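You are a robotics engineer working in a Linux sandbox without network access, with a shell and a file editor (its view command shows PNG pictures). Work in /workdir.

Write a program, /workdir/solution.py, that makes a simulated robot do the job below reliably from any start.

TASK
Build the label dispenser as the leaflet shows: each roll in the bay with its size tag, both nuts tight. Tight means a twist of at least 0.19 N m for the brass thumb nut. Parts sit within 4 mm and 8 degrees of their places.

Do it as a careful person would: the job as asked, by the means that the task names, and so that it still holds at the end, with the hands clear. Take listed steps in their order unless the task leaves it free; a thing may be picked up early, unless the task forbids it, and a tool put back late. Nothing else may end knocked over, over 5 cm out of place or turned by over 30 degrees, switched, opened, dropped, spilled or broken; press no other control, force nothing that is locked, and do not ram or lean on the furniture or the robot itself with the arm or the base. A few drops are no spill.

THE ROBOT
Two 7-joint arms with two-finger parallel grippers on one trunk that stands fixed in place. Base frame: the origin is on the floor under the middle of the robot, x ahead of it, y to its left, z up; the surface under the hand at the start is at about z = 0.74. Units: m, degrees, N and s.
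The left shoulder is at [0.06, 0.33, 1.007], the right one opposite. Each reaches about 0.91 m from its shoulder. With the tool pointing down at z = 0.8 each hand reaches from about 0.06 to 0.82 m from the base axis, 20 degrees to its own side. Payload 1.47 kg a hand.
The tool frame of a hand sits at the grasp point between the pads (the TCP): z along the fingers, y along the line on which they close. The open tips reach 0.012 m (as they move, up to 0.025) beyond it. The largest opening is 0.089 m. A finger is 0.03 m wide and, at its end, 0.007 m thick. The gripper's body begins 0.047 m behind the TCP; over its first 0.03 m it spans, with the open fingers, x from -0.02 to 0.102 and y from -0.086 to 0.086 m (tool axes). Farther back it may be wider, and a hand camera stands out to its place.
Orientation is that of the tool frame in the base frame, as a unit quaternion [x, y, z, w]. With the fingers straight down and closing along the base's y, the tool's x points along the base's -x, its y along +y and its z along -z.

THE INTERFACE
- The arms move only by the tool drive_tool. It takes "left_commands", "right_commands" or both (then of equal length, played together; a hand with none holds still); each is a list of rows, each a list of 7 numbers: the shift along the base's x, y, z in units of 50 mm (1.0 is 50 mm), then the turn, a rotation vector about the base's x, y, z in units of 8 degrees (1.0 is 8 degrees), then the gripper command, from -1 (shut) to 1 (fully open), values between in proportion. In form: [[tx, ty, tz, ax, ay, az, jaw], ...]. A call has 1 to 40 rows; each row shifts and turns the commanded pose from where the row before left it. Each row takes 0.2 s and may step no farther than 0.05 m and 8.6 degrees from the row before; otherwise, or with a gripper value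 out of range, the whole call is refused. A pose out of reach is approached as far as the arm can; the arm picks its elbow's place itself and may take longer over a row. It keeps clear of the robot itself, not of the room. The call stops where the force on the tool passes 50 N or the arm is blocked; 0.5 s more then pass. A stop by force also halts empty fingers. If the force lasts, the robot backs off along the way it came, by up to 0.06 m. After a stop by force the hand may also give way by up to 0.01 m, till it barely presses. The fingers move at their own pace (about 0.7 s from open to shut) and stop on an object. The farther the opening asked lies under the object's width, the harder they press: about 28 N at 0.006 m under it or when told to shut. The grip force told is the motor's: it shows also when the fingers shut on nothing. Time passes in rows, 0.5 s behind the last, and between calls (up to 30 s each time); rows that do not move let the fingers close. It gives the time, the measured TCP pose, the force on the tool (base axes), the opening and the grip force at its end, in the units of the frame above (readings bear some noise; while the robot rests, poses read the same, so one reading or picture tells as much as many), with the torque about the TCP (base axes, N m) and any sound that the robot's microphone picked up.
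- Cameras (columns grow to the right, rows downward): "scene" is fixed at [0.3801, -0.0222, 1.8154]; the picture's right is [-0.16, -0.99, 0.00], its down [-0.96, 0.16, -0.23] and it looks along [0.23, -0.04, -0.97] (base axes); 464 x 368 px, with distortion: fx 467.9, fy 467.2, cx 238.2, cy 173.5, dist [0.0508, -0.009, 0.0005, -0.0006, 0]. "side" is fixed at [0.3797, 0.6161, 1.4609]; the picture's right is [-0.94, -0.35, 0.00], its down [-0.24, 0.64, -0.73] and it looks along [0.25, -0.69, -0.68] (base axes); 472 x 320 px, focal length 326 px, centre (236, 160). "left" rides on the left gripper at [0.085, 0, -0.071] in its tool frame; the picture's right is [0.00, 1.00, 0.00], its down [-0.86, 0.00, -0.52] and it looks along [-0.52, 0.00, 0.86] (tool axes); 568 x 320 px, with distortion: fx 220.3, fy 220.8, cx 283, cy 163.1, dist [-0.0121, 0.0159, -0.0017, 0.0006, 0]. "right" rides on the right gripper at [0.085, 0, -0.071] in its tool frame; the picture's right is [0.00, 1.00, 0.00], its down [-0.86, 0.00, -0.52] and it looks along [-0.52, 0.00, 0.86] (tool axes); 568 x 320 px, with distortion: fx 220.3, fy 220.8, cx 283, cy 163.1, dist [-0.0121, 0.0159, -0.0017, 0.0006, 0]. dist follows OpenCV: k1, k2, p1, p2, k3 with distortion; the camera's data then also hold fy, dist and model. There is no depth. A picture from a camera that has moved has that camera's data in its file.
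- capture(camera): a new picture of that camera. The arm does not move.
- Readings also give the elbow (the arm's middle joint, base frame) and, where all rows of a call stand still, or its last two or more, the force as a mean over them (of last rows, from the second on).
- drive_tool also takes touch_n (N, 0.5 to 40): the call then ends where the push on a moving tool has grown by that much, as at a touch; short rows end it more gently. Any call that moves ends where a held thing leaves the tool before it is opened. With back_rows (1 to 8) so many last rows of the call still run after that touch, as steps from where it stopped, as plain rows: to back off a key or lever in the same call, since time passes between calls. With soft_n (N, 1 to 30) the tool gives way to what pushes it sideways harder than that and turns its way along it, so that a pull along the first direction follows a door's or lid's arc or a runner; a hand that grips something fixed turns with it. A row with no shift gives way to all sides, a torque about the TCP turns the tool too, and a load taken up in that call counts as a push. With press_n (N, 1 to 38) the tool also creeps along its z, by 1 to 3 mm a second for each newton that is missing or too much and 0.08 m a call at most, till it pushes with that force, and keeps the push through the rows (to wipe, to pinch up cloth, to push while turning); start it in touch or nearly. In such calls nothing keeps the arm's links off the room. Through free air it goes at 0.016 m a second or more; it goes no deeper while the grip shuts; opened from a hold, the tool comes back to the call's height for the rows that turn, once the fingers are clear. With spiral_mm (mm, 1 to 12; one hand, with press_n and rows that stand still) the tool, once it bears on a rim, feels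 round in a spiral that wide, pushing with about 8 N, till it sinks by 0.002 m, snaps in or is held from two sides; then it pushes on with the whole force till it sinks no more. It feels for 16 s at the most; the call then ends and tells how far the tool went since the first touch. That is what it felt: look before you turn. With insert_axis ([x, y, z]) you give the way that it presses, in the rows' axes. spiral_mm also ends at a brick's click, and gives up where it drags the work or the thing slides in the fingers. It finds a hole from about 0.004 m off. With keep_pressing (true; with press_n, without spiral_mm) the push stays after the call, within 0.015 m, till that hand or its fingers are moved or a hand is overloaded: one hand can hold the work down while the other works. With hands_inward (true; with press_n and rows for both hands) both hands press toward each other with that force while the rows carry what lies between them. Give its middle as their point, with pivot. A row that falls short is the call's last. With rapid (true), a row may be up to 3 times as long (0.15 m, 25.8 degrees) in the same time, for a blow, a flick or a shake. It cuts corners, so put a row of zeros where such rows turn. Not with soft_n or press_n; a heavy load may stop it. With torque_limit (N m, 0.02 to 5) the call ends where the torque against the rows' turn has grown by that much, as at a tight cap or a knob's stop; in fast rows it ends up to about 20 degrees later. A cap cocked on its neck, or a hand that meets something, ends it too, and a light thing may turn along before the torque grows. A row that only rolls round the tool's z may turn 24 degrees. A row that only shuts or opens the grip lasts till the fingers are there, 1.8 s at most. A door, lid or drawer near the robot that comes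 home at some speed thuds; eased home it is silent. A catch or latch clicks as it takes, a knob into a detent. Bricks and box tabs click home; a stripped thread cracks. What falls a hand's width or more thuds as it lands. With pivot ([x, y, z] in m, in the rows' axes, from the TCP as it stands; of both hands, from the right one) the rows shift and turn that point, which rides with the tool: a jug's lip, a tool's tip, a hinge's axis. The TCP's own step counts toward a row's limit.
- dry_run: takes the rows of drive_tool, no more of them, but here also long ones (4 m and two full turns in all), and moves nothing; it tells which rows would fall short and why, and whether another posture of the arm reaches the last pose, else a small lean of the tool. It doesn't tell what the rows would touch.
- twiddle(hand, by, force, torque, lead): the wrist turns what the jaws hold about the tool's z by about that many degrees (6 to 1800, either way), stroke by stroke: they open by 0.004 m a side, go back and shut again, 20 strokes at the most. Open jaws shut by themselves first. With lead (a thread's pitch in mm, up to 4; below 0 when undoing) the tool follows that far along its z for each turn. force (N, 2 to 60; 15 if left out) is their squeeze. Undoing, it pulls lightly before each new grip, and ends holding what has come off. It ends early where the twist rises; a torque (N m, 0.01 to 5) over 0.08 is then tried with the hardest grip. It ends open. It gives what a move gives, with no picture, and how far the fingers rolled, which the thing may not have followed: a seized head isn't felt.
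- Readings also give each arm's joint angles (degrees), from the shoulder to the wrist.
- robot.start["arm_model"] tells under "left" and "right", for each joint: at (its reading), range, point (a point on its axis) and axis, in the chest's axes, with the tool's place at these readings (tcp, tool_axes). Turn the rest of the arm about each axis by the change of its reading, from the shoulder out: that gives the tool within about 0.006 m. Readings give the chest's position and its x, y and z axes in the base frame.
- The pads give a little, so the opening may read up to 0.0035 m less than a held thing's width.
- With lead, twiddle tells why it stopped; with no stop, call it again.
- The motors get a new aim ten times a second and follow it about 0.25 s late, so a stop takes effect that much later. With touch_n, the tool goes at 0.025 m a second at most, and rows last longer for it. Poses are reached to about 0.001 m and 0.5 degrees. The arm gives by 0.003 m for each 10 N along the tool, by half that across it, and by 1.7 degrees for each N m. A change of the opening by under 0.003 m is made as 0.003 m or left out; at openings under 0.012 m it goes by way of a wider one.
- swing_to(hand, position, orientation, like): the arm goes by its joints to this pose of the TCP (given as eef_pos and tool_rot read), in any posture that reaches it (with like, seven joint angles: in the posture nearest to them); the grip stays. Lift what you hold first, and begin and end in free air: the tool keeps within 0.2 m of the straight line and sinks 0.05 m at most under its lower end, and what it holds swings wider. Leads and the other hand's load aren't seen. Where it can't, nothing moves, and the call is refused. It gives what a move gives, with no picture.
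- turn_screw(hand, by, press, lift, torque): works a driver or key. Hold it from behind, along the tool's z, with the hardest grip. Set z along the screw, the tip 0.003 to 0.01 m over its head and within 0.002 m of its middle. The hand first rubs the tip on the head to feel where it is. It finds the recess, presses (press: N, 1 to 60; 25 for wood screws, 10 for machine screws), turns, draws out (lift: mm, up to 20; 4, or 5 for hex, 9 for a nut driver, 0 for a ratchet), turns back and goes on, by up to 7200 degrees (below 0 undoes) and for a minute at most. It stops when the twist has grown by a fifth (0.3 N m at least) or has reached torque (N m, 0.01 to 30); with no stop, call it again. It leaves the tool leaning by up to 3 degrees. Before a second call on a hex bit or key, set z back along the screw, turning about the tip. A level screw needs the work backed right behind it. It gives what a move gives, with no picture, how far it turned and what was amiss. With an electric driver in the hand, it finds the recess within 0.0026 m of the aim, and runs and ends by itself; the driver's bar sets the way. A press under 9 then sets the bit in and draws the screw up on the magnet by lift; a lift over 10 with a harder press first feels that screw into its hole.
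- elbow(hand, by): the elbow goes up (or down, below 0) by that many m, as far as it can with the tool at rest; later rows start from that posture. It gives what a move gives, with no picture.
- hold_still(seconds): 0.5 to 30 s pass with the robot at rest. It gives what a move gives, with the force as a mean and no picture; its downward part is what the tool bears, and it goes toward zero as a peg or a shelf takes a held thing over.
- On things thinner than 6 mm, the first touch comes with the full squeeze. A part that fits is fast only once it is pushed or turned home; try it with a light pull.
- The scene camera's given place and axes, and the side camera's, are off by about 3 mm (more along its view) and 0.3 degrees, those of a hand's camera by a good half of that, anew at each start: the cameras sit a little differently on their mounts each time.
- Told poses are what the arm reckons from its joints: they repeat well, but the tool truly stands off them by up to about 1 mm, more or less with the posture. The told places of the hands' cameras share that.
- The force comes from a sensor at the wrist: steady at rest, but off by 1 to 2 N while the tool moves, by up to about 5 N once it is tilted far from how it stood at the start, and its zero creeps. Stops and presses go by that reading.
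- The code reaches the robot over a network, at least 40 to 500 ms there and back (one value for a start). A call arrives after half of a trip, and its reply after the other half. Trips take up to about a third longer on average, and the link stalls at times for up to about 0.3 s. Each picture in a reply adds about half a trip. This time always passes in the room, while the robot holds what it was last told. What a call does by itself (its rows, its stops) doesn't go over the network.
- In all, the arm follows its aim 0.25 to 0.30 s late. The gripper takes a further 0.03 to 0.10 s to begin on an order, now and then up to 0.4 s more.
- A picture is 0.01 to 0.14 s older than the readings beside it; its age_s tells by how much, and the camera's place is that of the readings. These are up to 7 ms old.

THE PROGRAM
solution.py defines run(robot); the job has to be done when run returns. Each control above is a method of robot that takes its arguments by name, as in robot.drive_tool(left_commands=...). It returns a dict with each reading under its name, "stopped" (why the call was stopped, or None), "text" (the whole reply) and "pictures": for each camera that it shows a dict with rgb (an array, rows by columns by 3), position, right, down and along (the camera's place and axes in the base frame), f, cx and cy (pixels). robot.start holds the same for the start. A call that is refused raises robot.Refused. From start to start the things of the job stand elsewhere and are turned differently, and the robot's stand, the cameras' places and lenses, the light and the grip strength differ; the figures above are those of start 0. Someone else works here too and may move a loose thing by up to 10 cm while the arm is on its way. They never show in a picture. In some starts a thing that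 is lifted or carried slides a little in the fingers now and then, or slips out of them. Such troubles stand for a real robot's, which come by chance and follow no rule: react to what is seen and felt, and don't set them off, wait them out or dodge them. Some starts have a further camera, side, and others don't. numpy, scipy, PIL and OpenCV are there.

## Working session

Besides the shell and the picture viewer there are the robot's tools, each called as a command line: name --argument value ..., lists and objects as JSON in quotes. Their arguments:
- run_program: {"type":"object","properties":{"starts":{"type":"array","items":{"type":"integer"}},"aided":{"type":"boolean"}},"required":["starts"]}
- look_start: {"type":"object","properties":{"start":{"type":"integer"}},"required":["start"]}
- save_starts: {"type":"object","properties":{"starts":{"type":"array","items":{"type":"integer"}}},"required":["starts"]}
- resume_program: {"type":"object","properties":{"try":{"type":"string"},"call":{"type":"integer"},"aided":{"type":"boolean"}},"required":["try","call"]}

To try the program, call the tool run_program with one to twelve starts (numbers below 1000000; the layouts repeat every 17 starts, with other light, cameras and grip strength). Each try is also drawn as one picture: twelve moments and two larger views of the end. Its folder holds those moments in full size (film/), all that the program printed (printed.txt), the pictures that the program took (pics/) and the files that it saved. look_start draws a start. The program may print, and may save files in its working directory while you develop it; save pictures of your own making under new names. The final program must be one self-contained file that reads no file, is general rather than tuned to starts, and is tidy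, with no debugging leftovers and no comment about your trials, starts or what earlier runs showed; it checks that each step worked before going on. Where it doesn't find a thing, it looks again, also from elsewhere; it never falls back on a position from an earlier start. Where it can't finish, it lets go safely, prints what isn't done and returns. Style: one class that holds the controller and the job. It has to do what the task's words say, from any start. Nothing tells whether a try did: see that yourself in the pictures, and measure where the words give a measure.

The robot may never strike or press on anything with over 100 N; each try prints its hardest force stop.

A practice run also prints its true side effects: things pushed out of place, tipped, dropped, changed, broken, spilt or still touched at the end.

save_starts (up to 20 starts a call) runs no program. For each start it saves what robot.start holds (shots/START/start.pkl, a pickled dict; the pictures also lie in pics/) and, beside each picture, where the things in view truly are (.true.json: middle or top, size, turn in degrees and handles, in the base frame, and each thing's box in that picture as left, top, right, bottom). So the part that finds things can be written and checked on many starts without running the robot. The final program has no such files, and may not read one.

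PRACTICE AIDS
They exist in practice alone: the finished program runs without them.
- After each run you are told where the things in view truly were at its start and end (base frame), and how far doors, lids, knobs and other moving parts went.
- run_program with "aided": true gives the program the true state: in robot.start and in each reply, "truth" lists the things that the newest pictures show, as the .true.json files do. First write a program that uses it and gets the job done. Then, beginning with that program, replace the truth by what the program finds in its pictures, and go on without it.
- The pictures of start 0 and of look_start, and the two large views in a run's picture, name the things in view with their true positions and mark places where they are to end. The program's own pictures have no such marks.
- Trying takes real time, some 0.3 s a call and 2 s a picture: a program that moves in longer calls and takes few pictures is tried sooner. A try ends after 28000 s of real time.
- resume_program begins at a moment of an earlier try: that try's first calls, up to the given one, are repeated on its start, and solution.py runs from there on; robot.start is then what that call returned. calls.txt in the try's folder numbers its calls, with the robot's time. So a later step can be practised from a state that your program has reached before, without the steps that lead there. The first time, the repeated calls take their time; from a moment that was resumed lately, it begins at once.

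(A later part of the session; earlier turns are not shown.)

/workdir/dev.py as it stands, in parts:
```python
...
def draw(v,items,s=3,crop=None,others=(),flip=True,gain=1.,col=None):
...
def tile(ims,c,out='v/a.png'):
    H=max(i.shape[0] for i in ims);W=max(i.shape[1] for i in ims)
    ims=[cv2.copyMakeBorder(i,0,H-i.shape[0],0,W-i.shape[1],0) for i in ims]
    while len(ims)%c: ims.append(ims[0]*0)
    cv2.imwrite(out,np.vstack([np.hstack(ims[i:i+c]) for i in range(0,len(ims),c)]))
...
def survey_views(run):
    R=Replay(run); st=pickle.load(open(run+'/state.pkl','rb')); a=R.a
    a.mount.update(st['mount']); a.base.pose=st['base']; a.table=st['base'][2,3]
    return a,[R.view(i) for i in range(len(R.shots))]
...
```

```bash
cd /workdir && cat src/e_search.py src/f_ground.py src/g_motion.py
```

```text
# ---------------------------------------------------------------- finding parts

def open_pixels(view, known):
    """A map, at a third of the picture's size, of where no known thing covers the view."""
    grid = np.stack(np.meshgrid(*(np.arange(1, n + 2, 3) for n in view.size)), -1)
    eye = view.pose[:3, 3]
    far = eye + 2 * sight_lines(view, grid)
    free = np.ones(len(far), bool)
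    for model, T, grow in list(known) + view.blockers:
        back = inverse(T)
        free &= ~blocked(model, apply(back, eye), apply(back, far), grow)
    return free.reshape(grid.shape[:2])


def colours_at(view, free, points, colours):
    """How well points (camera frame) match colours, and whether nothing known hides them."""
    pixels = project(view, points)
    u, v = np.moveaxis(np.clip(pixels + .5, 0, view.size - 1).astype(np.int32), -1, 0)
    return view.colours[colours, v, u] / np.float32(255), free[v // 3, u // 3] & in_picture(view, pixels, 0)


def colour_score(kind, views, masks, poses, count=96):
    """For many poses at once, how far the pictures have the part's colours within its outline and not round it."""
    aspects, (score, agreed, asked) = kind.aspects, np.zeros((3, len(poses)))
    gain, toll = np.resize(np.float32([1.5, 1.5, -3.6]), count), np.resize(np.float32([.22, .22, 0]), count)
    for view, free in zip(views, masks):
        C = (inverse(view.pose) @ poses).astype(np.float32)
        reach = kind.model.radius * view.focal[0] / np.maximum(C[:, 2, 3], .05)
        near = in_picture(view, project(view, C[:, :3, 3]), -reach[:, None])
        R, centres = C[near, :3, :3], C[near, None, :3, 3]
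        side = (-(centres @ R)[:, 0] @ DIRECTIONS.T).argmax(1)
        colours = aspects.colours[side, :count]
        match, shown = colours_at(view, free, aspects.points[side, :count] @ np.swapaxes(R, 1, 2) + centres, colours)
        size = np.minimum(aspects.areas[side] * view.focal[0] ** 2 / (centres[:, 0] ** 2).sum(1) / 300, 1)
        score[near] += size * ((match * gain - toll) * shown).mean(1)
        own = shown & (colours == kind.colour) & (gain > 0)
        agreed[near] += size * (match * own).mean(1)
        asked[near] += size * own.mean(1)
    return np.minimum(score, score * agreed / (asked + .1))


def scattered(poses, spread, count, rng, frame=np.eye(3)):
    """Random poses round each of the given ones; spread is in m and rad along the frame's axes."""
    noise = (rng.normal(size=(len(poses), count, 6)) * spread).reshape(-1, 2, 3) @ frame.T
    noise[::count] = 0
    result = np.repeat(poses, count, 0)
    result[:, :3, 3] += noise[:, 0]
    result[:, :3, :3] = Rotation.from_rotvec(noise[:, 1]).as_matrix() @ result[:, :3, :3]
    return result


def resting_poses(kind, views, masks, levels, area, rng, count=60000):
    """Random ways for a part to lie on given levels in an area (middle, half sizes), where the pictures have its colour."""
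    eyes, rays = np.zeros((2, 0, 3))
    for view, free in zip(views, masks):
        v, u = np.nonzero(view.colours[kind.colour] > 150)
        pixels = rng.permutation(np.c_[u, v][free[v // 3, u // 3]])[:6000]
        if len(pixels):
            rays = np.vstack([rays, sight_lines(view, pixels)])
            eyes = np.vstack([eyes, np.tile(view.pose[:3, 3], (len(pixels), 1))])

    def reaching(heights):
        return eyes + rays * ((heights - eyes[:, 2]) / np.minimum(rays[:, 2], -1e-3))[:, None]

    inside = np.flatnonzero((np.abs(reaching(max(levels))[:, :2] - area[0][:2]) < np.add(area[1], .03)).all(1))
    if not len(inside):
        return np.zeros((0, 4, 4))
    pick = rng.choice(inside, count)
    eyes, rays = eyes[pick], rays[pick]
    rests = np.array(kind.rests + kind.rests[:1])
    which = rng.integers(len(rests), size=count)
    poses = np.tile(np.eye(4), (count, 1, 1))
    yaws = rng.uniform(0, 4, (count, 1))
    yaws[::3] = np.round(yaws[::3])  # things on trays tend to lie square
    poses[:, :3, :3] = Rotation.from_rotvec(yaws * np.pi / 2 * Z).as_matrix() @ rests[which]
    poses[:, 2, 3] = rng.choice(levels, count) - (kind.model.corners @ rests[:, 2].T).min(0)[which]
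    own = kind.probes.points[kind.probes.colours == kind.colour]
    offsets = (poses[:, :3, :3] @ rng.choice(own, count)[..., None])[..., 0]
    spots = reaching(poses[:, 2, 3] + offsets[:, 2])
    poses[:, :2, 3] = (spots - offsets)[:, :2]
    agreed, asked = np.zeros((2, count))
    for view, free in zip(views, masks):
        match, shown = colours_at(view, free, apply(inverse(view.pose), spots), kind.colour)
        agreed, asked = agreed + match * shown, asked + shown
    _, cell, crowd = np.unique(np.round(spots[:, :2] / .025) @ [1, 1000], return_inverse=True, return_counts=True)
    chance = (agreed / (asked + 1)) ** 2 / (crowd[cell] + 30) * (np.abs(poses[:, :2, 3] - area[0][:2]) < area[1]).all(1)
    best = np.argsort(-chance / rng.random(count))[:count // 6]
    return poses[best[chance[best] > 0]]


def outline_gap(kind, A, B):
    """How far (m) the part's ends are apart in two poses, its symmetries aside."""
    error = gap(A, nearest_twin(kind, B, A))
    return np.linalg.norm(error[:3]) + np.linalg.norm(error[3:]) * kind.model.radius


def nearest_twin(kind, T, other):
    """Of the poses that look the same as T, the one that is turned most like the other."""
    twins = T @ kind.symmetries
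    twin = twins[np.einsum('nij,ij->n', twins[:, :3, :3], other[:3, :3]).argmax()]
    if kind.round:
        R = twin[:3, :3].T @ other[:3, :3]
        twin = twin @ pose(rotation=turn(Z, np.arctan2(R[1, 0] - R[0, 1], R[0, 0] + R[1, 1]) / DEG))
    return twin


def best_poses(kind, views, masks, poses, spread, rng, count, frame=np.eye(3)):
    """Distinct poses among the given ones that fit the colours best, each improved by random steps."""
    def distinct(poses, scores, count, apart):
        kept = []
        ends = np.abs(poses[:, :3, :3]) @ kind.model.corners.max(0)
        marks = np.c_[poses[:, :3, 3], ends, poses[:, :3, 2] * kind.model.radius * (len(kind.symmetries) == 24)]
        while len(kept) < count and len(scores) and scores.max() > -np.inf:
            kept.append(scores.argmax())
            scores[np.linalg.norm(marks - marks[kept[-1]], axis=1) < apart] = -np.inf
        return poses[kept]

    size = kind.model.radius
    poses = distinct(poses, colour_score(kind, views, masks, poses, 36), 4 * count, .25 * min(size, .06))
    if not len(poses):
        return poses
    for scale, probes in ((1.5, 48), (1, 48), (.7, 48), (.5, 96), (.35, 96), (.25, 96), (.15, 96)):
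        trials = scattered(poses, np.multiply(spread, scale), 40, rng, frame)
        scores = colour_score(kind, views, masks, trials, probes).reshape(len(poses), -1)
        poses = trials.reshape(len(poses), -1, 4, 4)[np.arange(len(poses)), scores.argmax(1)]
        if scale < .6:
            poses = distinct(poses, scores.max(1), count, .15 * min(size, .04))
    return poses


def judge(kind, views, T, known):
    """How well a pose agrees with the pictures: shares of edges and of colours found, and points in view."""
    edges, colours, own = [], [], []
    probes = kind.probes
    for view in views:
        C = inverse(view.pose) @ T
        points, tangents = visible_edges(view, kind.model, T, known)
        if len(points) > 8:
            offset, weight = match_edges(view, *edge_lines(view, C, points, tangents), 1.)
            edges.append(np.minimum(weight / .3, 1) * np.exp(-.5 * (offset / .9) ** 2))
            seen = (unit(inverse(C)[:3, 3] - probes.points) * probes.normals).sum(1) > .2
            seen[seen] = in_sight(view, apply(T, probes.points[seen]), known)
            u, v = (project(view, apply(C, probes.points[seen])) + .5).astype(int).T
            colours.append(view.colours[probes.colours[seen], v, u] / 255)
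            own.append(probes.colours[seen] == kind.colour)
    if not edges:
        return Record(pose=T, edges=0., colour=0., seen=0., views=0, quality=0.)
    views, edges, colours, own = len(edges), *map(np.concatenate, (edges, colours, own))
    colour = min((colours.sum() + 2) / (len(colours) + 4), (colours[own].sum() + 2) / (own.sum() + 4))
    return Record(pose=T, edges=edges.mean(), colour=colour, seen=len(edges) / len(kind.model.points), views=views,
                  quality=edges.mean() * colour)


def convincing(fit):
    return fit.edges > .5 and fit.colour > .4 and fit.seen > .4


def edge_terms(kind, views, T, known, count=10000):
    """For each view that shows the part, up to so many of its visible edge points and their tangents."""
    terms = [(view, *visible_edges(view, kind.model, T, known)) for view in views]
    return [(view, p[::len(p) // count + 1], t[::len(p) // count + 1]) for view, p, t in terms if len(p) > 8]


def edge_score(terms, poses):
    """For many poses at once, how much of the part's edges falls on edges in the pictures."""
    score = np.zeros(len(poses))
    for view, points, tangents in terms:
        if len(points):
            pixels, normals = edge_lines(view, inverse(view.pose) @ poses, points, tangents)
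            strength = (contrast(view, pixels, normals) ** 2).sum(-1) * in_picture(view, pixels)
            score += (strength / (strength + .05 ** 2)).sum(1)
    return score


def shaken(kind, views, T, known, spread, rng, frame=np.eye(3)):
    """The pose near T with the best edge score."""
    terms = edge_terms(kind, views, T, known, 120)
    poses = T[None]
    for scale, count, keep in ((1, 400, 8), (.4, 40, 4), (.15, 40, 1)):
        poses = scattered(poses, np.multiply(spread, scale), count, rng, frame)
        poses = poses[np.argsort(-edge_score(terms, poses), kind='stable')[:keep]]
    return poses[0]


def slid(kind, views, T, known, reach):
    """A long part slid along itself, by reach at most, to where its ends and holes show."""
    terms = []
    for view, points, tangents in edge_terms(kind, views, T, known):
        across = np.abs(tangents @ kind.length) < .6
        terms.append((view, points[across], tangents[across]))
    shifts = np.linspace(-reach, reach, 2 * int(reach / MM) + 1)
    poses = np.array([T @ pose(shift * kind.length) for shift in shifts])
    return poses[((edge_score(terms, poses) + 1) * (1 - .2 * np.abs(shifts) / reach)).argmax()]


def refine(kind, views, T, known, spread, frame=np.eye(3), reaches=((3, 2.5, 2, 1.5), (1.2, 1, .8, .7))):
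    """Fits a pose to the pictures' edges and judges it."""
    for stage in reaches:
        terms = edge_terms(kind, views, T, known, 400)
        backs = [inverse(view.pose) for view, _, _ in terms]

        def moved(x, start=T):
            return nudged(start, np.r_[frame @ x[:3], frame @ x[3:]])

        T = moved(align(terms, lambda x: backs @ moved(x) if terms else [], spread, stage)[0])
    return judge(kind, views, T, known)


def anchor(view, base, known):
    """Takes the arm's small error of place out of a view, by where the base shows in it."""
    points, tangents = visible_edges(view, base.kind.model, base.pose, known, 2)
    if len(points) > 60:
        x = align([(view, points, tangents)], lambda x: [inverse(nudged(view.pose, x)) @ base.pose],
                  [.4 * MM] * 3 + [.08 * DEG] * 3, (1.5, 1.2, 1, .8))[0]
        view.pose = nudged(view.pose, x)


# ---------------------------------------------------------------- height maps (1 mm cells, base frame)

MAP_CORNER, MAP_SIZE = np.array([0, -850]), np.array([1100, 1700])


def cells(points):
    """Row and column of the map under points."""
    index = np.clip((points[..., :2] * 1000 - MAP_CORNER).astype(np.int32), 0, MAP_SIZE - 1)
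    return index[..., 0], index[..., 1]


def stamp(ground, model, T):
    """Raises a height map to the top of a model."""
    for piece in model.pieces:
        i, j = cells(apply(T, piece.ends.reshape(-1, 3)))
        x, y = (np.arange(k.min(), k.max() + 1) + corner + .5 for k, corner in zip((i, j), MAP_CORNER))
        normals = piece.planes[:, :3] @ T[:3, :3].T
        room = piece.planes[:, 3] + normals @ T[:3, 3] - (x[:, None, None] * normals[:, 0] + y[:, None] * normals[:, 1]) * MM
        up = normals[:, 2] > -1e-6
        levels = room / np.where(up, np.maximum(normals[:, 2], 1e-6), normals[:, 2])
        top, bottom = levels[..., up].min(2), levels[..., ~up].max(2)
        window = ground[i.min():i.max() + 1, j.min():j.max() + 1]
        window[:] = np.where(top >= bottom, np.maximum(window, top), window)


def widened(ground, margin):
    """A height map with everything on it grown sideways by a margin (mm)."""
    shape = cv2.MORPH_ELLIPSE if margin < 8 else cv2.MORPH_RECT
    return cv2.dilate(ground, cv2.getStructuringElement(shape, (2 * margin + 1,) * 2))


def headroom(ground, poses, points):
    """For each pose, the least height of its points above a height map."""
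    result = np.zeros(len(poses))
    for first in range(0, len(poses), 200):
        some = poses[first:first + 200].astype(np.float32)
        placed = points.astype(np.float32) @ np.swapaxes(some[:, :3, :3], 1, 2) + some[:, None, :3, 3]
        result[first:first + 200] = (placed[..., 2] - ground[cells(placed)]).min(1)
    return result


HAND_BALLS = np.array([[0, 28, -5, 30], [0, -28, -5, 30], [0, 45, -55, 45], [0, -45, -55, 45], [85, 0, -72, 34],
                       [0, 0, -110, 62], [0, 0, -180, 55], [0, 0, -250, 65]]) * MM


def arm_balls(arm, joints, load=()):
    """Spheres (x, y, z, radius) that cover an arm, its hand and the points (tool frame) of its load."""
    tools, points, _ = forward(arm, joints)
    balls = np.vstack([HAND_BALLS] + [np.r_[p, 20 * MM] for p in load])
    centres = [balls[:, :3] @ np.swapaxes(tools[:, :3, :3], 1, 2) + tools[:, None, :3, 3]]
    for a, b in ((0, 3), (3, 5)):
        centres.append(points[:, a, None] + np.linspace(0, 1, 5)[:, None] * (points[:, b] - points[:, a])[:, None])
    radii = np.r_[balls[:, 3], np.full(10, .085)]
    return np.concatenate([np.concatenate(centres, 1), np.tile(radii[:, None], (len(joints), 1, 1))], 2)


def ball_gap(some, others):
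    """For each row of spheres, its least distance from one set of spheres."""
    distance = np.linalg.norm(some[:, :, None, :3] - others[:, :3], axis=3)
    return (distance - some[:, :, None, 3] - others[:, 3]).min((1, 2))


# ---------------------------------------------------------------- the controller and the job

HANDS = ('left', 'right')
OTHER = dict(zip(HANDS, HANDS[::-1]))
WIDEST = 89
LINK = solid([cylinder(2, 75, -40, 380)], step=100)
STAND = solid([box((-200, 165), (-465, 465), (650, 745)), box((-100, 50), (-80, 80), (0, 650))] +
              [cylinder(2, 68, 745, 1000, (60, y)) for y in (330, -330)], step=100)


def downward(yaw, pitch=0.):
    """Tool orientation: fingers down, camera towards the robot; then pitched away from the camera and yawed."""
    return turn(Z, yaw) @ turn(Y, -pitch) @ np.diag([-1., 1, -1])


class Setback(Exception):
    """A step did not go as planned; it can be tried again."""


class Assembler:
    """Drives the robot, keeps track of where the parts are and builds the dispenser."""

    def __init__(self, robot):
        self.robot = robot
        self.state = dict(robot.start)
        self.rng = np.random.default_rng(0)
        chest = pose(self.state['chest position'], Rotation.from_matrix(np.array(self.state['chest axes']).T).as_matrix())
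        self.arms = {hand: make_arm(self.state['arm_model'][hand], chest) for hand in HANDS}
        self.jaw = {hand: WIDEST for hand in HANDS}
        self.held = dict.fromkeys(HANDS)
        self.cast = {}
        self.mount = {camera: np.eye(4) for camera in (*HANDS, 'scene')}
        self.lens = {hand: inverse(self.tool(hand)) @ camera_pose(self.state['pictures'][hand]) for hand in HANDS}
        self.table = .74
        self.base = Record(kind=make_base(), pose=None)
        self.parts = make_kit()
        for part in self.parts:
            part.pose, part.hold, part.done = None, None, False
        self.boards = np.zeros(MAP_SIZE, np.float32)
        self.wood, self.bare = np.ones(MAP_SIZE // 4, np.uint8), np.zeros(MAP_SIZE // 4, np.uint8)
        self.maps = {}

    # ------------------------------------------------------------ readings

    def note(self, reply):
        self.state.update(reply)
        for hand, part in self.held.items():
            if part:
                part.pose = self.tool(hand) @ part.hold
        return reply

    def tool(self, hand):
        return pose(self.state[hand + '_eef_pos'], Rotation.from_quat(self.state[hand + '_tool_rot']).as_matrix())

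    def joints(self, hand):
        return np.array(self.state[hand + '_joint angles'])

    def opening(self, hand):
        return min(self.state[hand + '_opening'] / MM, WIDEST)

    def hand(self, hand):
        return hand_model(int(round(self.opening(hand))))

    # ------------------------------------------------------------ what stands in the way

    def lying(self, but=()):
        """The parts that are known to be on the table or in the dispenser."""
        return [p for p in self.parts if p.pose is not None and p.hold is None and not any(p is q for q in but)]

    def shapes(self, but=()):
        return [(p.kind.model, p.pose, .5 * MM) for p in self.lying(but)]

    def ground(self, margin, but=(), wary=False):
        """Height map, grown by a margin (mm). A wary one also allows for holders and for things beside the kit."""
        parts = self.lying(but) + [self.base] * (self.base.pose is not None)
        key = (wary, b''.join(p.pose.tobytes() for p in parts), self.boards.sum())
        if key not in self.maps:
            ground = self.boards + np.float32(self.table)
            if wary:
                ground[:] = self.table + .11
                if parts:
                    i, j = cells(np.vstack([apply(p.pose, p.kind.model.corners) for p in parts]))
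                    ground[:i.max() + 30, max(j.min() - 70, 0):j.max() + 70] = self.table + .025
            for part in parts:
                stamp(ground, part.kind.model, part.pose)
            if self.base.pose is not None:
                stamp(ground, LEAFLET, self.base.pose)
            self.maps = dict(list(self.maps.items())[-3:])
            self.maps[key] = {0: ground}
        levels = self.maps[key]
        if margin not in levels:
            levels[margin] = widened(levels[0], margin)
        return levels[margin]

    def load(self, hand, step):
        """Points (tool frame) on what a hand holds."""
        part = self.held[hand]
        if not part:
            return np.zeros((0, 3))
        points = apply(part.hold, np.vstack([part.kind.model.points, part.kind.model.skin]))
        return points[np.unique(np.round(points / step), axis=0, return_index=True)[1]]

    def in_free_air(self, hand, tools):
        """Which tool poses keep the hand and its load well above everything."""
        model = self.hand(hand)
        points = np.vstack([model.fingers[::4], model.body, self.load(hand, 12 * MM)])
        return headroom(self.ground(16, wary=True), tools, points) > 12 * MM

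    def arm_gap(self, hand, joints):
        """For rows of joint angles, how far the arm is from the other one."""
        other = OTHER[hand]
        return ball_gap(arm_balls(self.arms[hand], joints, self.load(hand, .03)),
                        arm_balls(self.arms[other], self.joints(other)[None], self.load(other, .03))[0])

    # ------------------------------------------------------------ moving

    def drive(self, hand, target=None, opening=None, step=.03, wait=1, **guard):
        """A straight move and a change of the opening (mm). Tells why it stopped early, if it did."""
        if opening is not None:
            self.jaw[hand] = opening
        jaw = float(np.clip(2 * self.jaw[hand] / WIDEST - 1, -1, 1))
        rows = [[0.] * 6 + [jaw]] * wait
        if target is not None:
            error = gap(self.tool(hand), target)
            count = int(np.clip(max(np.linalg.norm(error[:3]) / step, np.linalg.norm(error[3:]) / (6 * DEG)) + 1, 1, 40 - wait))
            rows = [[*map(float, error / count / np.repeat([.05, 8 * DEG], 3)), jaw]] * count + rows
        return self.note(self.robot.drive_tool(**{hand + '_commands': rows}, **guard))['stopped']

    def glide(self, hand, target, exact=False, **how):
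        """A straight move through free air."""
        for _ in range(3):
            stopped = self.drive(hand, target, **how)
            if stopped:
                raise Setback(stopped)
            if np.linalg.norm(gap(self.tool(hand), target)[:3]) < (.45 * MM if exact else 3 * MM):
                return
        if np.linalg.norm(gap(self.tool(hand), target)[:3]) > 3 * MM:
            raise Setback('the arm falls short')

    def swing(self, hand, target, joints):
        """A move by the joints, in legs short enough to stay on the path that was checked."""
        start = self.joints(hand)
        legs = int(np.abs(joints - start)[:6].max() / 60) + 1
        path = np.linspace(start, joints, legs + 1)[1:]
        for T, like in zip([*forward(self.arms[hand], path)[0][:-1], target], path):
            try:
                reply = self.robot.swing_to(hand=hand, position=T[:3, 3].tolist(), like=like.tolist(),
                                            orientation=Rotation.from_matrix(T[:3, :3]).as_quat().tolist())
            except self.robot.Refused as reason:
                raise Setback(str(reason)) from None
            if self.note(reply)['stopped']:
                raise Setback(reply['stopped'])

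    def route(self, hand, target):
        """The shortest way to a pose of the form: straight up, a swing above everything, straight down."""
        arm, lifts = self.arms[hand], np.array([0, .025, .05, .08, .12, .16, .2])
        ends = []
        for T in (self.tool(hand), target):
            poses = np.array([shifted(T, lift * Z) for lift in lifts])
            joints, reached = postures(arm, poses)
            ends.append(Record(poses=poses, joints=joints, good=reached))
        up, down = ends
        up.joints[0], up.good[0] = self.joints(hand), True
        for end in ends:
            end.good = end.good & self.in_free_air(hand, end.poses)
        for i, j in sorted(product(np.flatnonzero(up.good), np.flatnonzero(down.good)), key=lambda k: sum(k) + bool(k[0]) + bool(k[1])):
            path = np.linspace(up.joints[i], down.joints[j], int(np.abs(down.joints[j] - up.joints[i]).max() / 2.5) + 2)
            if self.in_free_air(hand, forward(arm, path)[0]).all():
                room = self.arm_gap(hand, np.vstack([up.joints[:i + 1], path, down.joints[:j + 1]]))
                return Record(up=up.poses[i] if i else None, over=down.poses[j], joints=down.joints[j], down=j > 0,
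                              crowded=room.min() < min(.02, room[0] - .005))
        raise Setback('no free way for the %s hand' % hand)

    def travel(self, hand, target, down=True):
        """Takes a hand to a pose, or without down to the free air above it; the other arm makes way."""
        way = self.route(hand, target)
        if way.crowded and not self.held[OTHER[hand]] and not self.parked(OTHER[hand]):
            self.park(OTHER[hand], yielding=True)
            way = self.route(hand, target)
        if way.crowded:
            raise Setback('the arms are in each other\'s way')
        self.follow(hand, way)
        if way.down and down:
            self.glide(hand, target)

    def follow(self, hand, way):
        if way.up is not None:
            self.glide(hand, way.up)
        self.swing(hand, way.over, way.joints)

    def parking(self, hand):
        side = np.sign(self.arms[hand].points[0, 1])
        return pose([.36, .54 * side, self.table + .25], downward(120 * side))

    def parked(self, hand):
        return np.linalg.norm(gap(self.tool(hand), self.parking(hand))[:3]) < .01

    def park(self, hand, yielding=False):
        """Takes a hand aside. If it would brush the other arm, it first backs straight away from it."""
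        if self.parked(hand):
            return
        if not yielding:
            return self.travel(hand, self.parking(hand))
        way = self.route(hand, self.parking(hand))
        if way.crowded:
            away = unit((self.tool(hand) - self.tool(OTHER[hand]))[:3, 3] * [1, 1, 0])
            self.glide(hand, shifted(self.tool(hand), .08 * away + .04 * Z))
            way = self.route(hand, self.parking(hand))
        if way.crowded:
            raise Setback('the arms are in each other\'s way')
        self.follow(hand, way)
```

```bash
cd /workdir && cat src/h_look.py src/x_job.py src/z_dev.py dev.py build.sh
```

```text
    # ------------------------------------------------------------ looking

    def look(self, camera):
        """A new picture, with the robot's own parts noted as things that hide others."""
        picture = self.robot.capture(camera=camera)['pictures'][camera]
        if camera not in self.cast:
            self.cast[camera] = colour_cast(picture)
        view = make_view(picture, self.cast[camera])
        view.camera, view.pose = camera, view.told @ self.mount[camera]
        view.blockers.append((STAND, np.eye(4), 0))
        for hand in HANDS:
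            own = hand == camera
            view.blockers.append((self.hand(hand).seen if own else self.hand(hand).whole, self.tool(hand), (1 if own else 2) * MM))
            points = forward(self.arms[hand], self.joints(hand)[None])[1][0]
            for a, b in () if own else ((0, 3), (3, 5)):
                R = Rotation.align_vectors([points[b] - points[a]], [Z])[0].as_matrix()
                view.blockers.append((LINK, pose(points[a], R), 0))
        view.tool = self.tool(camera) if camera in HANDS else None
        return view

    def viewpoints(self, hand, points, distance, hiding=(), earlier=(), facing=None):
        """Tool poses, the best first, from which a hand's camera sees points well.

        earlier: places that they were seen from; facing: a line to look along, if possible."""
        centre = points.mean(0)
        aim = self.lens[hand][:3, :3] @ unit(np.array([0, -.15, 1]))
        tools = np.array([pose(centre - R @ (self.lens[hand][:3, 3] + distance * far * aim), R)
                          for R in (downward(yaw, pitch) for yaw in range(0, 360, 20) for pitch in (-25, -5, 15, 35))
                          for far in (1, 1.3, 1.7)])
        joints, good = postures(self.arms[hand], tools)
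        good[good] = self.in_free_air(hand, tools[good])
        if self.held[OTHER[hand]]:
            good[good] = self.arm_gap(hand, joints[good]) > .04
        tools, joints = tools[good], joints[good]
        eyes = (tools @ self.lens[hand])[:, :3, 3]
        lines = unit(eyes - centre)
        cost = np.linalg.norm(eyes - centre, axis=1) / distance * .7 + np.abs(joints - self.joints(hand)).sum(1) / 900
        for eye in earlier:
            cost += 6 * np.maximum(lines @ unit(eye - centre) - .6, 0)
        if facing is not None:
            cost += 2 * (1 - np.abs(lines @ facing))
        near = [(m, inverse(T), grow) for m, T, grow in hiding if np.linalg.norm(T[:3, 3] - centre) < m.radius + .25]
        order = cost.argsort()[:40]
        for k in order:
            hidden = np.zeros(len(points), bool)
            for model, back, grow in near + [(self.hand(hand).seen, inverse(tools[k]), 2 * MM)]:
                hidden |= blocked(model, apply(back, eyes[k]), apply(back, points), grow)
            local = apply(inverse(tools[k] @ self.lens[hand]), points)
            hidden |= (np.abs(local[:, :2]) > local[:, 2:] * [1.2, .68]).any(1)
            cost[k] += 3 * hidden.mean()
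        return tools[sorted(order, key=lambda k: cost[k])]

    def look_at(self, hand, points, distance, **wishes):
        """Moves a hand to see points and takes a picture."""
        if not self.held[hand] and self.jaw[hand] < WIDEST and self.in_free_air(hand, self.tool(hand)[None])[0]:
            self.drive(hand, opening=WIDEST)
        for T in self.viewpoints(hand, points, distance, **wishes)[:6]:
            try:
                self.travel(hand, T)
            except Setback:
                self.check_hands()
                continue
            return self.look(hand)
        raise Setback('the %s hand finds no place to look from' % hand)

    def check_hands(self):
        pass

    def nearer_hand(self, position):
        return min(HANDS, key=lambda hand: np.linalg.norm(position - self.arms[hand].points[0]))

    def rough_base(self, view):
        """The base's pose by one picture, if it shows there."""
        kind, masks = self.base.kind, [open_pixels(view, [])]
        spread = np.array([8 * MM, 8 * MM, 1e-6, 1e-6, 1e-6, 3 * DEG])
        guesses = resting_poses(kind, [view], masks, [self.table], ((.6, 0), (.3, .5)), self.rng)
        guesses = [T @ pose(rotation=turn(Z, a)) for T in best_poses(kind, [view], masks, guesses, spread, self.rng, 2)
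                   for a in (0, 180)]
        fits = [refine(kind, [view], shaken(kind, [view], T, [], spread * .7, self.rng), [], spread) for T in guesses]
        fit = max(fits, key=lambda fit: fit.quality, default=None)
        if fit and fit.colour > .6 and fit.edges > .55:
            return fit.pose

    def find_base(self):
        """Finds the base, from the scene camera or else from a hand, and looks at it closely with both hands."""
        for hand in HANDS:
            self.park(hand)
        scene = self.look('scene')
        self.base.pose = self.rough_base(scene)
        for hand, y in product(HANDS, (0, .15, -.15)):
            if self.base.pose is None:
                self.base.pose = self.rough_base(self.look_at(hand, np.array([[.55, y, self.table]]), .3))
        if self.base.pose is None:
            raise Setback('the base is nowhere to be seen')
        corners = apply(self.base.pose, np.array(list(product((-.08, 0, .08), (-.14, 0, .14), (.01,)))))
        views = []
        for hand in HANDS[::-1]:
            for _ in range(3):
                views.append(self.look_at(hand, corners, .24, earlier=[v.pose[:3, 3] for v in views if v.camera == hand]))
        self.calibrate(views, scene)
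        return views

    def calibrate(self, views, scene):
        """Fits the base's pose and the cameras' seats to the pictures of the base and of the fingers."""
        kind, fingers = self.base.kind, fingertip_model(self.opening('left'))
        own = {}
        for hand in HANDS:
            view = next(v for v in views if v.camera == hand)
            eye = apply(inverse(view.tool), view.told[:3, 3])
            keep = fingers.points[:, 2] > fingers.corners[:, 2].max() - 27 * MM
            keep &= ~blocked(fingers, eye, 2 * fingers.points - eye, -.25 * MM)
            own[hand] = (view, fingers.points[keep], fingers.tangents[keep])
            seat = inverse(view.told) @ view.tool
            x = align([own[hand]], lambda x: [inverse(twist(x)) @ seat], [2 * MM] * 3 + [.17 * DEG] * 3,
                      (7, 6, 5, 4, 3, 3, 2, 2, 1.5, 1, 1, .7))[0]
            self.mount[hand] = twist(x)
        for view in views:
            view.pose = view.told @ self.mount[view.camera]

        spread = np.array([4 * MM, 4 * MM, 2 * MM, 1e-6, 1e-6, .7 * DEG])
        guesses = [shaken(kind, views, self.base.pose, [], spread * k, self.rng) for k in (1, 1.5, 2, 2)]
        fit = max((refine(kind, views, T, [], spread) for T in guesses), key=lambda fit: fit.edges)
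        if fit.edges < .45:
            raise Setback('the base does not show clearly')

        terms = [(view, *visible_edges(view, kind.model, fit.pose, [], 2)) for view in views] + list(own.values())

        def seats(x):
            return {hand: self.mount[hand] @ twist(x[6 * k + 6:6 * k + 12]) for k, hand in enumerate(HANDS)}

        def transforms(x):
            mount, base = seats(x), nudged(fit.pose, x[:6])
            cameras = [nudged(v.told @ mount[v.camera], d) for v, d in zip(views, x[18:].reshape(-1, 6))]
            return ([inverse(camera) @ base for camera in cameras] +
                    [inverse(v.told @ mount[hand]) @ v.tool for hand, (v, _, _) in own.items()])

        x = align(terms, transforms, np.r_[spread, ([1.5 * MM] * 3 + [.17 * DEG] * 3) * 2,
                                          ([.3 * MM] * 3 + [.035 * DEG] * 3) * len(views)])[0]
        self.mount.update(seats(x))
        self.base.pose = nudged(fit.pose, x[:6])
        self.table = self.base.pose[2, 3]
        for view in views:
            view.pose = view.told @ self.mount[view.camera]
        seen = refine(kind, [scene], self.base.pose, [], [4 * MM, 4 * MM, 2 * MM, 1e-6, 1e-6, .3 * DEG]).pose
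        self.mount['scene'] = inverse(scene.told) @ self.base.pose @ inverse(seen) @ scene.told

    def scan(self, areas, distance, rounds=2, views=()):
        """Pictures of areas (centre, half sizes) of the table, each from several sides."""
        new = []
        for centre, half in areas:
            points = centre + np.array(list(product((-1, 0, 1), (-1, 0, 1), (0,)))) * [*half, 0]
            hand = self.nearer_hand(centre)
            earlier = [v.pose[:3, 3] for v in views if angle(v.pose[:3, 2], centre - v.pose[:3, 3]) < 25]
            for _ in range(rounds):
                try:
                    new.append(self.look_at(hand, points, distance, earlier=earlier))
                    earlier.append(new[-1].pose[:3, 3])
                except Setback:
                    break
        return new

    def table_areas(self):
        """The table round the base, in pieces that fit into one picture."""
        spots = [(x, y) for y in (-.3, .31) for x in (-.15, .03)] + [(-.17, 0)]
        return [(apply(self.base.pose, [x, y, .02]), (.1, .13)) for x, y in spots]

    def map_table(self, views):
        """Notes where the trays are, and where table and trays are bare and smooth."""
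        x, y = np.meshgrid(*(np.arange(2, n, 4) + corner for n, corner in zip(MAP_SIZE, MAP_CORNER)), indexing='ij')
        middle, half = self.work_area()
        inside = (np.abs(x * MM - middle[0]) < half[0]) & (np.abs(y * MM - middle[1]) < half[1])
        points = np.c_[x[inside] * MM, y[inside] * MM, np.full(inside.sum(), self.table + 7 * MM)]
        known = [(model, T, 2 * MM) for model, T, _ in self.shapes() + self.fixed_shapes()]
        sums = np.zeros((3, len(points)))
        for view in views:
            rays = points - view.pose[:3, 3]
            weight = np.maximum(-unit(rays)[:, 2] - .3, 0) / (rays ** 2).sum(1) * in_sight(view, points, known)
            pixels = project(view, apply(inverse(view.pose), points))
            slope = np.sqrt(sum(sample(image, pixels) ** 2 for image in view.slope).sum(1))
            sums += weight * [np.ones(len(points)), sample(view.colours[COLOURS.index('wood')], pixels) / 255, np.minimum(slope, .06)]
        seen = sums[0] > 1
        for grid, values in ((self.wood, sums[1] > .3 * sums[0]), (self.bare, sums[2] < .022 * sums[0])):
            grid[inside] = np.where(seen, values, grid[inside])
        trays = cv2.morphologyEx(self.wood, cv2.MORPH_OPEN, np.ones((2, 2)))
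        trays = cv2.morphologyEx(trays, cv2.MORPH_CLOSE, np.ones((5, 5)))
        self.boards = np.kron(trays, np.full((4, 4), 8 * MM, np.float32))

    # ------------------------------------------------------------ finding the parts

    def work_area(self):
        """Middle and half sizes of the table's part that the kit is spread over."""
        return apply(self.base.pose, -.02 * X), (.235, .59)

    def fixed_shapes(self):
        return [(self.base.kind.model, self.base.pose, .2 * MM), (LEAFLET, self.base.pose, 0)]

    def fit(self, part, views, T, spread, frame=np.eye(3), slide=.012):
        """Fits a part to the pictures, from a pose that is known within spread (along the frame's axes)."""
        kind, known = part.kind, self.shapes([part]) + self.fixed_shapes()
        views = [dulled(view) for view in views] if kind.glossy else views
        T = shaken(kind, views, T, known, spread, self.rng, frame)
        if kind.model.radius > .1:
            T = slid(kind, views, refine(kind, views, T, known, spread, frame, ((2, 1.5, 1),)).pose, known, slide)
        return refine(kind, views, T, known, 2 * spread, frame)

    def fit_loose(self, part, views, T, slide=.012):
        """Fits a part that lies about; a round one is also tried the other way round."""
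        swing = min(7 * DEG, 2.5 * MM / part.kind.model.radius)
        spread = np.array([2 * MM, 2 * MM, 1.5 * MM, swing / 3, swing / 3, swing])
        fit = self.fit(part, views, T, spread, slide=slide)
        if len(part.kind.symmetries) == 24:
            flipped = self.fit(part, views, fit.pose @ pose(rotation=turn(X, 180)), spread)
            return max(fit, flipped, key=lambda fit: fit.quality)
        return fit

    def search(self, part, views, area=None, on_base=False):
        """Looks for a part in pictures, leaving out what other parts account for. Tells whether it is there."""
        kind = part.kind
        masks = [open_pixels(view, self.shapes([part]) + self.fixed_shapes()[on_base:]) for view in views]
        levels = self.table + np.array([0, 8, 8, 16] + [8, 21, 28, 38, 62] * on_base) * MM
        guesses = resting_poses(kind, views, masks, levels, area or self.work_area(), self.rng)
        swing = min(25 * DEG, 8 * MM / kind.model.radius)
        spread = np.array([6 * MM, 6 * MM, 2 * MM, swing / 3, swing / 3, swing])
        best = None
        for T in best_poses(kind, views, masks, guesses, spread, self.rng, 5):
            fit = self.fit_loose(part, views, T, .045)
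            if convincing(fit) and (not best or fit.quality > best.quality):
                best = fit
            if best and best.edges > .64 and best.colour > .6:
                break
        if best:
            part.pose = best.pose
        return bool(best)

    def survey(self):
        """Finds the base, the parts and the trays. What doesn't show is looked for again from other sides."""
        views = self.find_base()
        order = ('roll', 'red strip', 'divider', 'cheek', 'silver strip', 'roller', 'tag', 'nut')
        for rounds in (2, 1, 1):
            views += self.scan(self.table_areas(), .24, rounds, views)
            for name, part in product(order, self.parts):
                if part.kind.name.endswith(name) and part.pose is None:
                    self.search(part, views)
            if len(self.lying()) == len(self.parts):
                break
        self.map_table(views)


def run(robot):
    Assembler(robot).work()


# ---- dev only
import pickle as _pk, time as _tm
_shots=[]; _log=open('log.txt','w')
def LOG(*a): print('%6.1f'%_tm.process_time(),*a,file=_log,flush=True)
np.set_printoptions(suppress=True,precision=2,linewidth=200)
_mv=make_view
def make_view(picture,cast=(0,0)):
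    v=_mv(picture,cast); v.picture=picture; return v
_look=Assembler.look
def _look2(self,camera):
    v=_look(self,camera); v.index=len(_shots)
    _shots.append(dict(v.picture,cam=camera,cast=self.cast[camera],name='',mount=self.mount[camera],tools={h:self.tool(h) for h in HANDS},joints={h:self.joints(h) for h in HANDS},openings={h:self.opening(h) for h in HANDS}))
    return v
Assembler.look=_look2
def run(robot):
    a=Assembler(robot)
    try:
        a.find_base(); LOG('base',a.base.pose[:3,3]*1000,gap(np.eye(4),a.base.pose)[3:]/DEG,[gap(np.eye(4),a.mount[h])*1000 for h in a.mount])
        print('base',a.base.pose[:3,3]*1000,gap(np.eye(4),a.base.pose)[5]/DEG)
        a.scan(a.table_areas(),.24); 
        for h in HANDS: a.park(h)
        a.look('scene'); LOG('done')
    finally:
        _pk.dump({k:v for k,v in robot.start.items()},open('start.pkl','wb')); _pk.dump(_shots,open('shots.pkl','wb')); _pk.dump(dict(base=a.base.pose,mount=a.mount),open('state.pkl','wb'))
import pickle,glob,sys
open('/tmp/all.py','w').write(''.join(open(_f).read() for _f in sorted(glob.glob('/workdir/src/[a-y]_*.py')))); exec(compile(open('/tmp/all.py').read(),'/tmp/all.py','exec'))
np.set_printoptions(suppress=True,precision=2,linewidth=200)
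def load(run):
    V=[]
    for d in pickle.load(open(run+'/shots.pkl','rb')):
        v=make_view(d,d.get('cast',(0,0))); v.rgb=d['rgb']; v.d=d; v.name=d.get('name',''); v.hand=d['cam'] if d['cam'] in('left','right') else None; V.append(v)
    return V
def draw(v,items,s=3,crop=None,others=(),flip=True,gain=1.,col=None):
    im=np.clip(v.rgb*gain,0,255).astype(np.uint8)[:,:,::-1]
    im=cv2.resize(np.ascontiguousarray(im),None,fx=s,fy=s,interpolation=cv2.INTER_CUBIC); allp=[]
    for k,(m,T) in enumerate(items):
        p,t=visible_edges(v,m,T,others)
        if not len(p): continue
        uv=project(v,apply(inverse(v.pose)@T,p)); allp.append(uv)
        for u in (uv+.5)*s-.5: cv2.circle(im,(int(u[0]*16),int(u[1]*16)),14,col or [(0,255,0),(255,0,255),(0,255,255),(255,255,0)][k%4],-1,cv2.LINE_AA,4)
    if crop is not None:
        if isinstance(crop,tuple) and len(crop)==3:
            c=project(v,apply(inverse(v.pose),crop[0])); w,h=crop[1:]
            x0=int(np.clip(c[0]-w/2,0,v.size[0]-w)); y0=int(np.clip(c[1]-h/2,0,v.size[1]-h)); crop=(x0,y0,x0+w,y0+h)
        im=im[int(crop[1]*s):int(crop[3]*s),int(crop[0]*s):int(crop[2]*s)]
    return np.ascontiguousarray(im[::-1,::-1]) if flip and v.hand else im
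def tile(ims,c,out='v/a.png'):
    H=max(i.shape[0] for i in ims);W=max(i.shape[1] for i in ims)
    ims=[cv2.copyMakeBorder(i,0,H-i.shape[0],0,W-i.shape[1],0) for i in ims]
    while len(ims)%c: ims.append(ims[0]*0)
    cv2.imwrite(out,np.vstack([np.hstack(ims[i:i+c]) for i in range(0,len(ims),c)]))
def rect(v,o,a,b,ra,rb,s=6,gain=1.,g=10):
    """plane rectification: o origin (m), axes a (right), b (up), ranges in mm, s px/mm, with grid ticks"""
    A,B=np.meshgrid(np.arange(ra[0],ra[1],1/s),np.arange(rb[1],rb[0],-1/s))
    P=np.array(o)+(A[...,None]*a+B[...,None]*b)*MM
    uv=project(v,apply(inverse(v.pose),P)).astype(np.float32)
    im=np.clip(cv2.remap(v.rgb,uv,None,cv2.INTER_CUBIC)*gain,0,255).astype(np.uint8)[:,:,::-1].copy()
    for i in range(-(-ra[0]//g)*g,ra[1],g):
        cv2.putText(im,str(i),(int((i-ra[0])*s),10),0,.35,(0,255,0))
        for j in range(-(-rb[0]//g)*g,rb[1],g):
            cv2.drawMarker(im,(int((i-ra[0])*s),int((rb[1]-j)*s)),(0,255,0),0,5)
    for j in range(-(-rb[0]//g)*g,rb[1],g): cv2.putText(im,str(j),(0,int((rb[1]-j)*s)),0,.35,(0,255,0))
    return im
import time
class Replay:
    """feeds saved shots to an Assembler"""
    def __init__(s,run,start=None):
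        s.shots=pickle.load(open(run+'/shots.pkl','rb'))
        try: s.start=pickle.load(open(run+'/start.pkl','rb'))
        except FileNotFoundError: s.start=pickle.load(open('shots/%s/start.pkl'%run.split('start')[-1],'rb'))
        s.a=Assembler(s)
    def capture(s,camera): return {'pictures':{camera:s.d}}
    def view(s,i):
        s.d=d=s.shots[i]; a=s.a
        for h in HANDS:
            a.state[h+'_eef_pos']=d['tools'][h][:3,3]; a.state[h+'_tool_rot']=Rotation.from_matrix(d['tools'][h][:3,:3]).as_quat()
            a.state[h+'_joint angles']=d['joints'][h]; a.state[h+'_opening']=d['openings'][h]*MM
        a.cast[d['cam']]=d['cast']
        v=a.look(d['cam']); v.rgb=d['rgb']; v.hand=d['cam'] if d['cam']!='scene' else None; v.d=d; v.index=i
        return v
LAY={0:(.65,-.1),1:(.6,-.15),2:(.65,-.05),3:(.5,-.05),4:(.6,0),5:(.5,0),6:(.55,0),7:(.6,0),8:(.55,-.1),9:(.65,-.1),10:(.5,0),11:(.6,0),12:(.65,0),13:(.5,0),14:(.55,0),15:(.5,-.1),16:(.6,0)}
def true_base(s): return pose([*LAY[s%17],.74])
import json
NAME={'notched cheek':'cheek','roll divider':'divider','bed roller':'roller','peel bar':'silver strip','brake bar':'red strip','brass thumb nut':'nut'}
for _a,_b in(('small','S'),('medium','M'),('large','L'),('extra large','XL')): NAME[_a+' size roll']=_b+' roll'; NAME[_a+' size tag']=_b+' tag'
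def truth(s):
    out=[]
    for f in glob.glob('shots/%d/pics/*.true.json'%(s%17))+glob.glob('shots/%d/pics/*.true.json'%(s%17+17)):
        d=json.load(open(f)); d=d if isinstance(d,list) else d.get('things',d)
        for t in d:
            if t['name'] in NAME and not any(o['name']==t['name'] and np.linalg.norm(np.subtract(o['centre'],t['centre']))<.005 for o in out): out.append(t)
    return out
def survey_views(run):
    R=Replay(run); st=pickle.load(open(run+'/state.pkl','rb')); a=R.a
    a.mount.update(st['mount']); a.base.pose=st['base']; a.table=st['base'][2,3]
    return a,[R.view(i) for i in range(len(R.shots))]
def tpose(t):
    n=NAME[t['name']]; y=t['yaw']
    R=turn(Z,y+90) if n in('cheek','divider') else turn(Z,y+90)@turn(X,90) if 'roll ' in n+' ' else turn(Z,y+90)@turn(X,90) if n=='roller' else turn(Z,y)
    return n,pose(t['centre'],R)
#!/bin/bash
cd /workdir; if [ "$1" = final ]; then cat src/[a-y]_*.py > solution.py; else cat src/[a-z]_*.py > solution.py; fi; python -m py_compile solution.py && wc -l solution.py
```

View /workdir/start0/pics/000_scene.png

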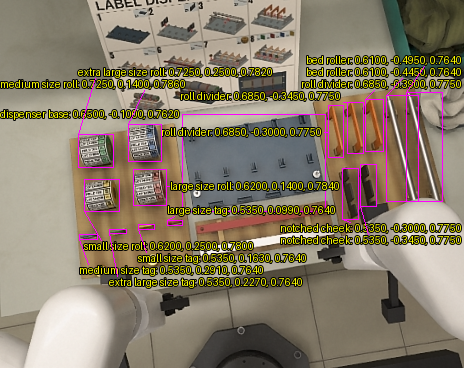

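```bash
cd /workdir && export OMP_NUM_THREADS=1 OPENBLAS_NUM_THREADS=1 && cat t25.py && ls runs | tail -30 && cat > t33.py <<'E'
from dev import *
a,V=survey_views('runs/013_start15')
ims=[draw(v,[],s=1) for v in V]
tile(ims[1:17],4,'v/a.png')
E
python t33.py 2>&1 | tail -3
```

```text
from dev import *
for run in sys.argv[1:]:
    s=int(run.split('start')[-1]); a,V=survey_views(run); TR=truth(s)
    views=[v for v in V if v.hand]; t0=time.time(); line=''
    order = ('roll', 'red strip', 'divider', 'cheek', 'silver strip', 'roller', 'tag', 'nut')
    for name,part in product(order,a.parts):
        if not part.kind.name.endswith(name): continue
        if not a.search(part,views): line+=' | %s NONE'%part.kind.name; continue
        f=judge(part.kind,[dulled(v) for v in views] if part.kind.glossy else views,part.pose,a.shapes([part])+a.fixed_shapes())
        c=[np.array(x['centre']) for x in TR if NAME[x['name']]==part.kind.name]
        e=min((f.pose[:3,3]-x for x in c),key=np.linalg.norm)*1000 if c else (f.pose[:3,3]-a.base.pose[:3,3])*1000
        line+=' | %s %d/%d %s'%(part.kind.name,f.edges*100,f.colour*100,'%.1f'%np.linalg.norm(e) if c and np.linalg.norm(e)<3 else '(%d %d %d)'%tuple(e))
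    t1=time.time(); a.map_table(views); print(run,'%.0fs %.1fs'%(t1-t0,time.time()-t1),line)
    im=np.stack([a.bare*200,a.wood*100,(a.boards[::4,::4]>0)*120],-1).astype(np.uint8); g=a.ground(0)[::4,::4]-a.table; im[g>.01]=np.clip(g[g>.01]*3000,0,255)[:,None]
    cv2.imwrite('v/m%d.png'%s,cv2.resize(im[::-1,::-1][60:225,40:400],None,fx=2.5,fy=2.5,interpolation=0))
    pickle.dump(dict(poses=[p.pose for p in a.parts],wood=a.wood,bare=a.bare),open(run+'/found.pkl','wb'))
002_start15
003_start5
005_start0
006_start5
007_start6
008_start5
009_start5
010_start22
010_start27
011_start30
011_start39
011_start44
011_start47
011_start56
011_start61
011_start64
011_start73
012_start1
013_start10
013_start11
013_start12
013_start14
013_start15
013_start4
013_start6
013_start7
013_start8
013_start9
  chosen, distance = [], np.linalg.norm(points - points.mean(0), axis=1) + 1
numpy/_core/_methods.py:136: RuntimeWarning: invalid value encountered in divide
  ret = um.true_divide(
```

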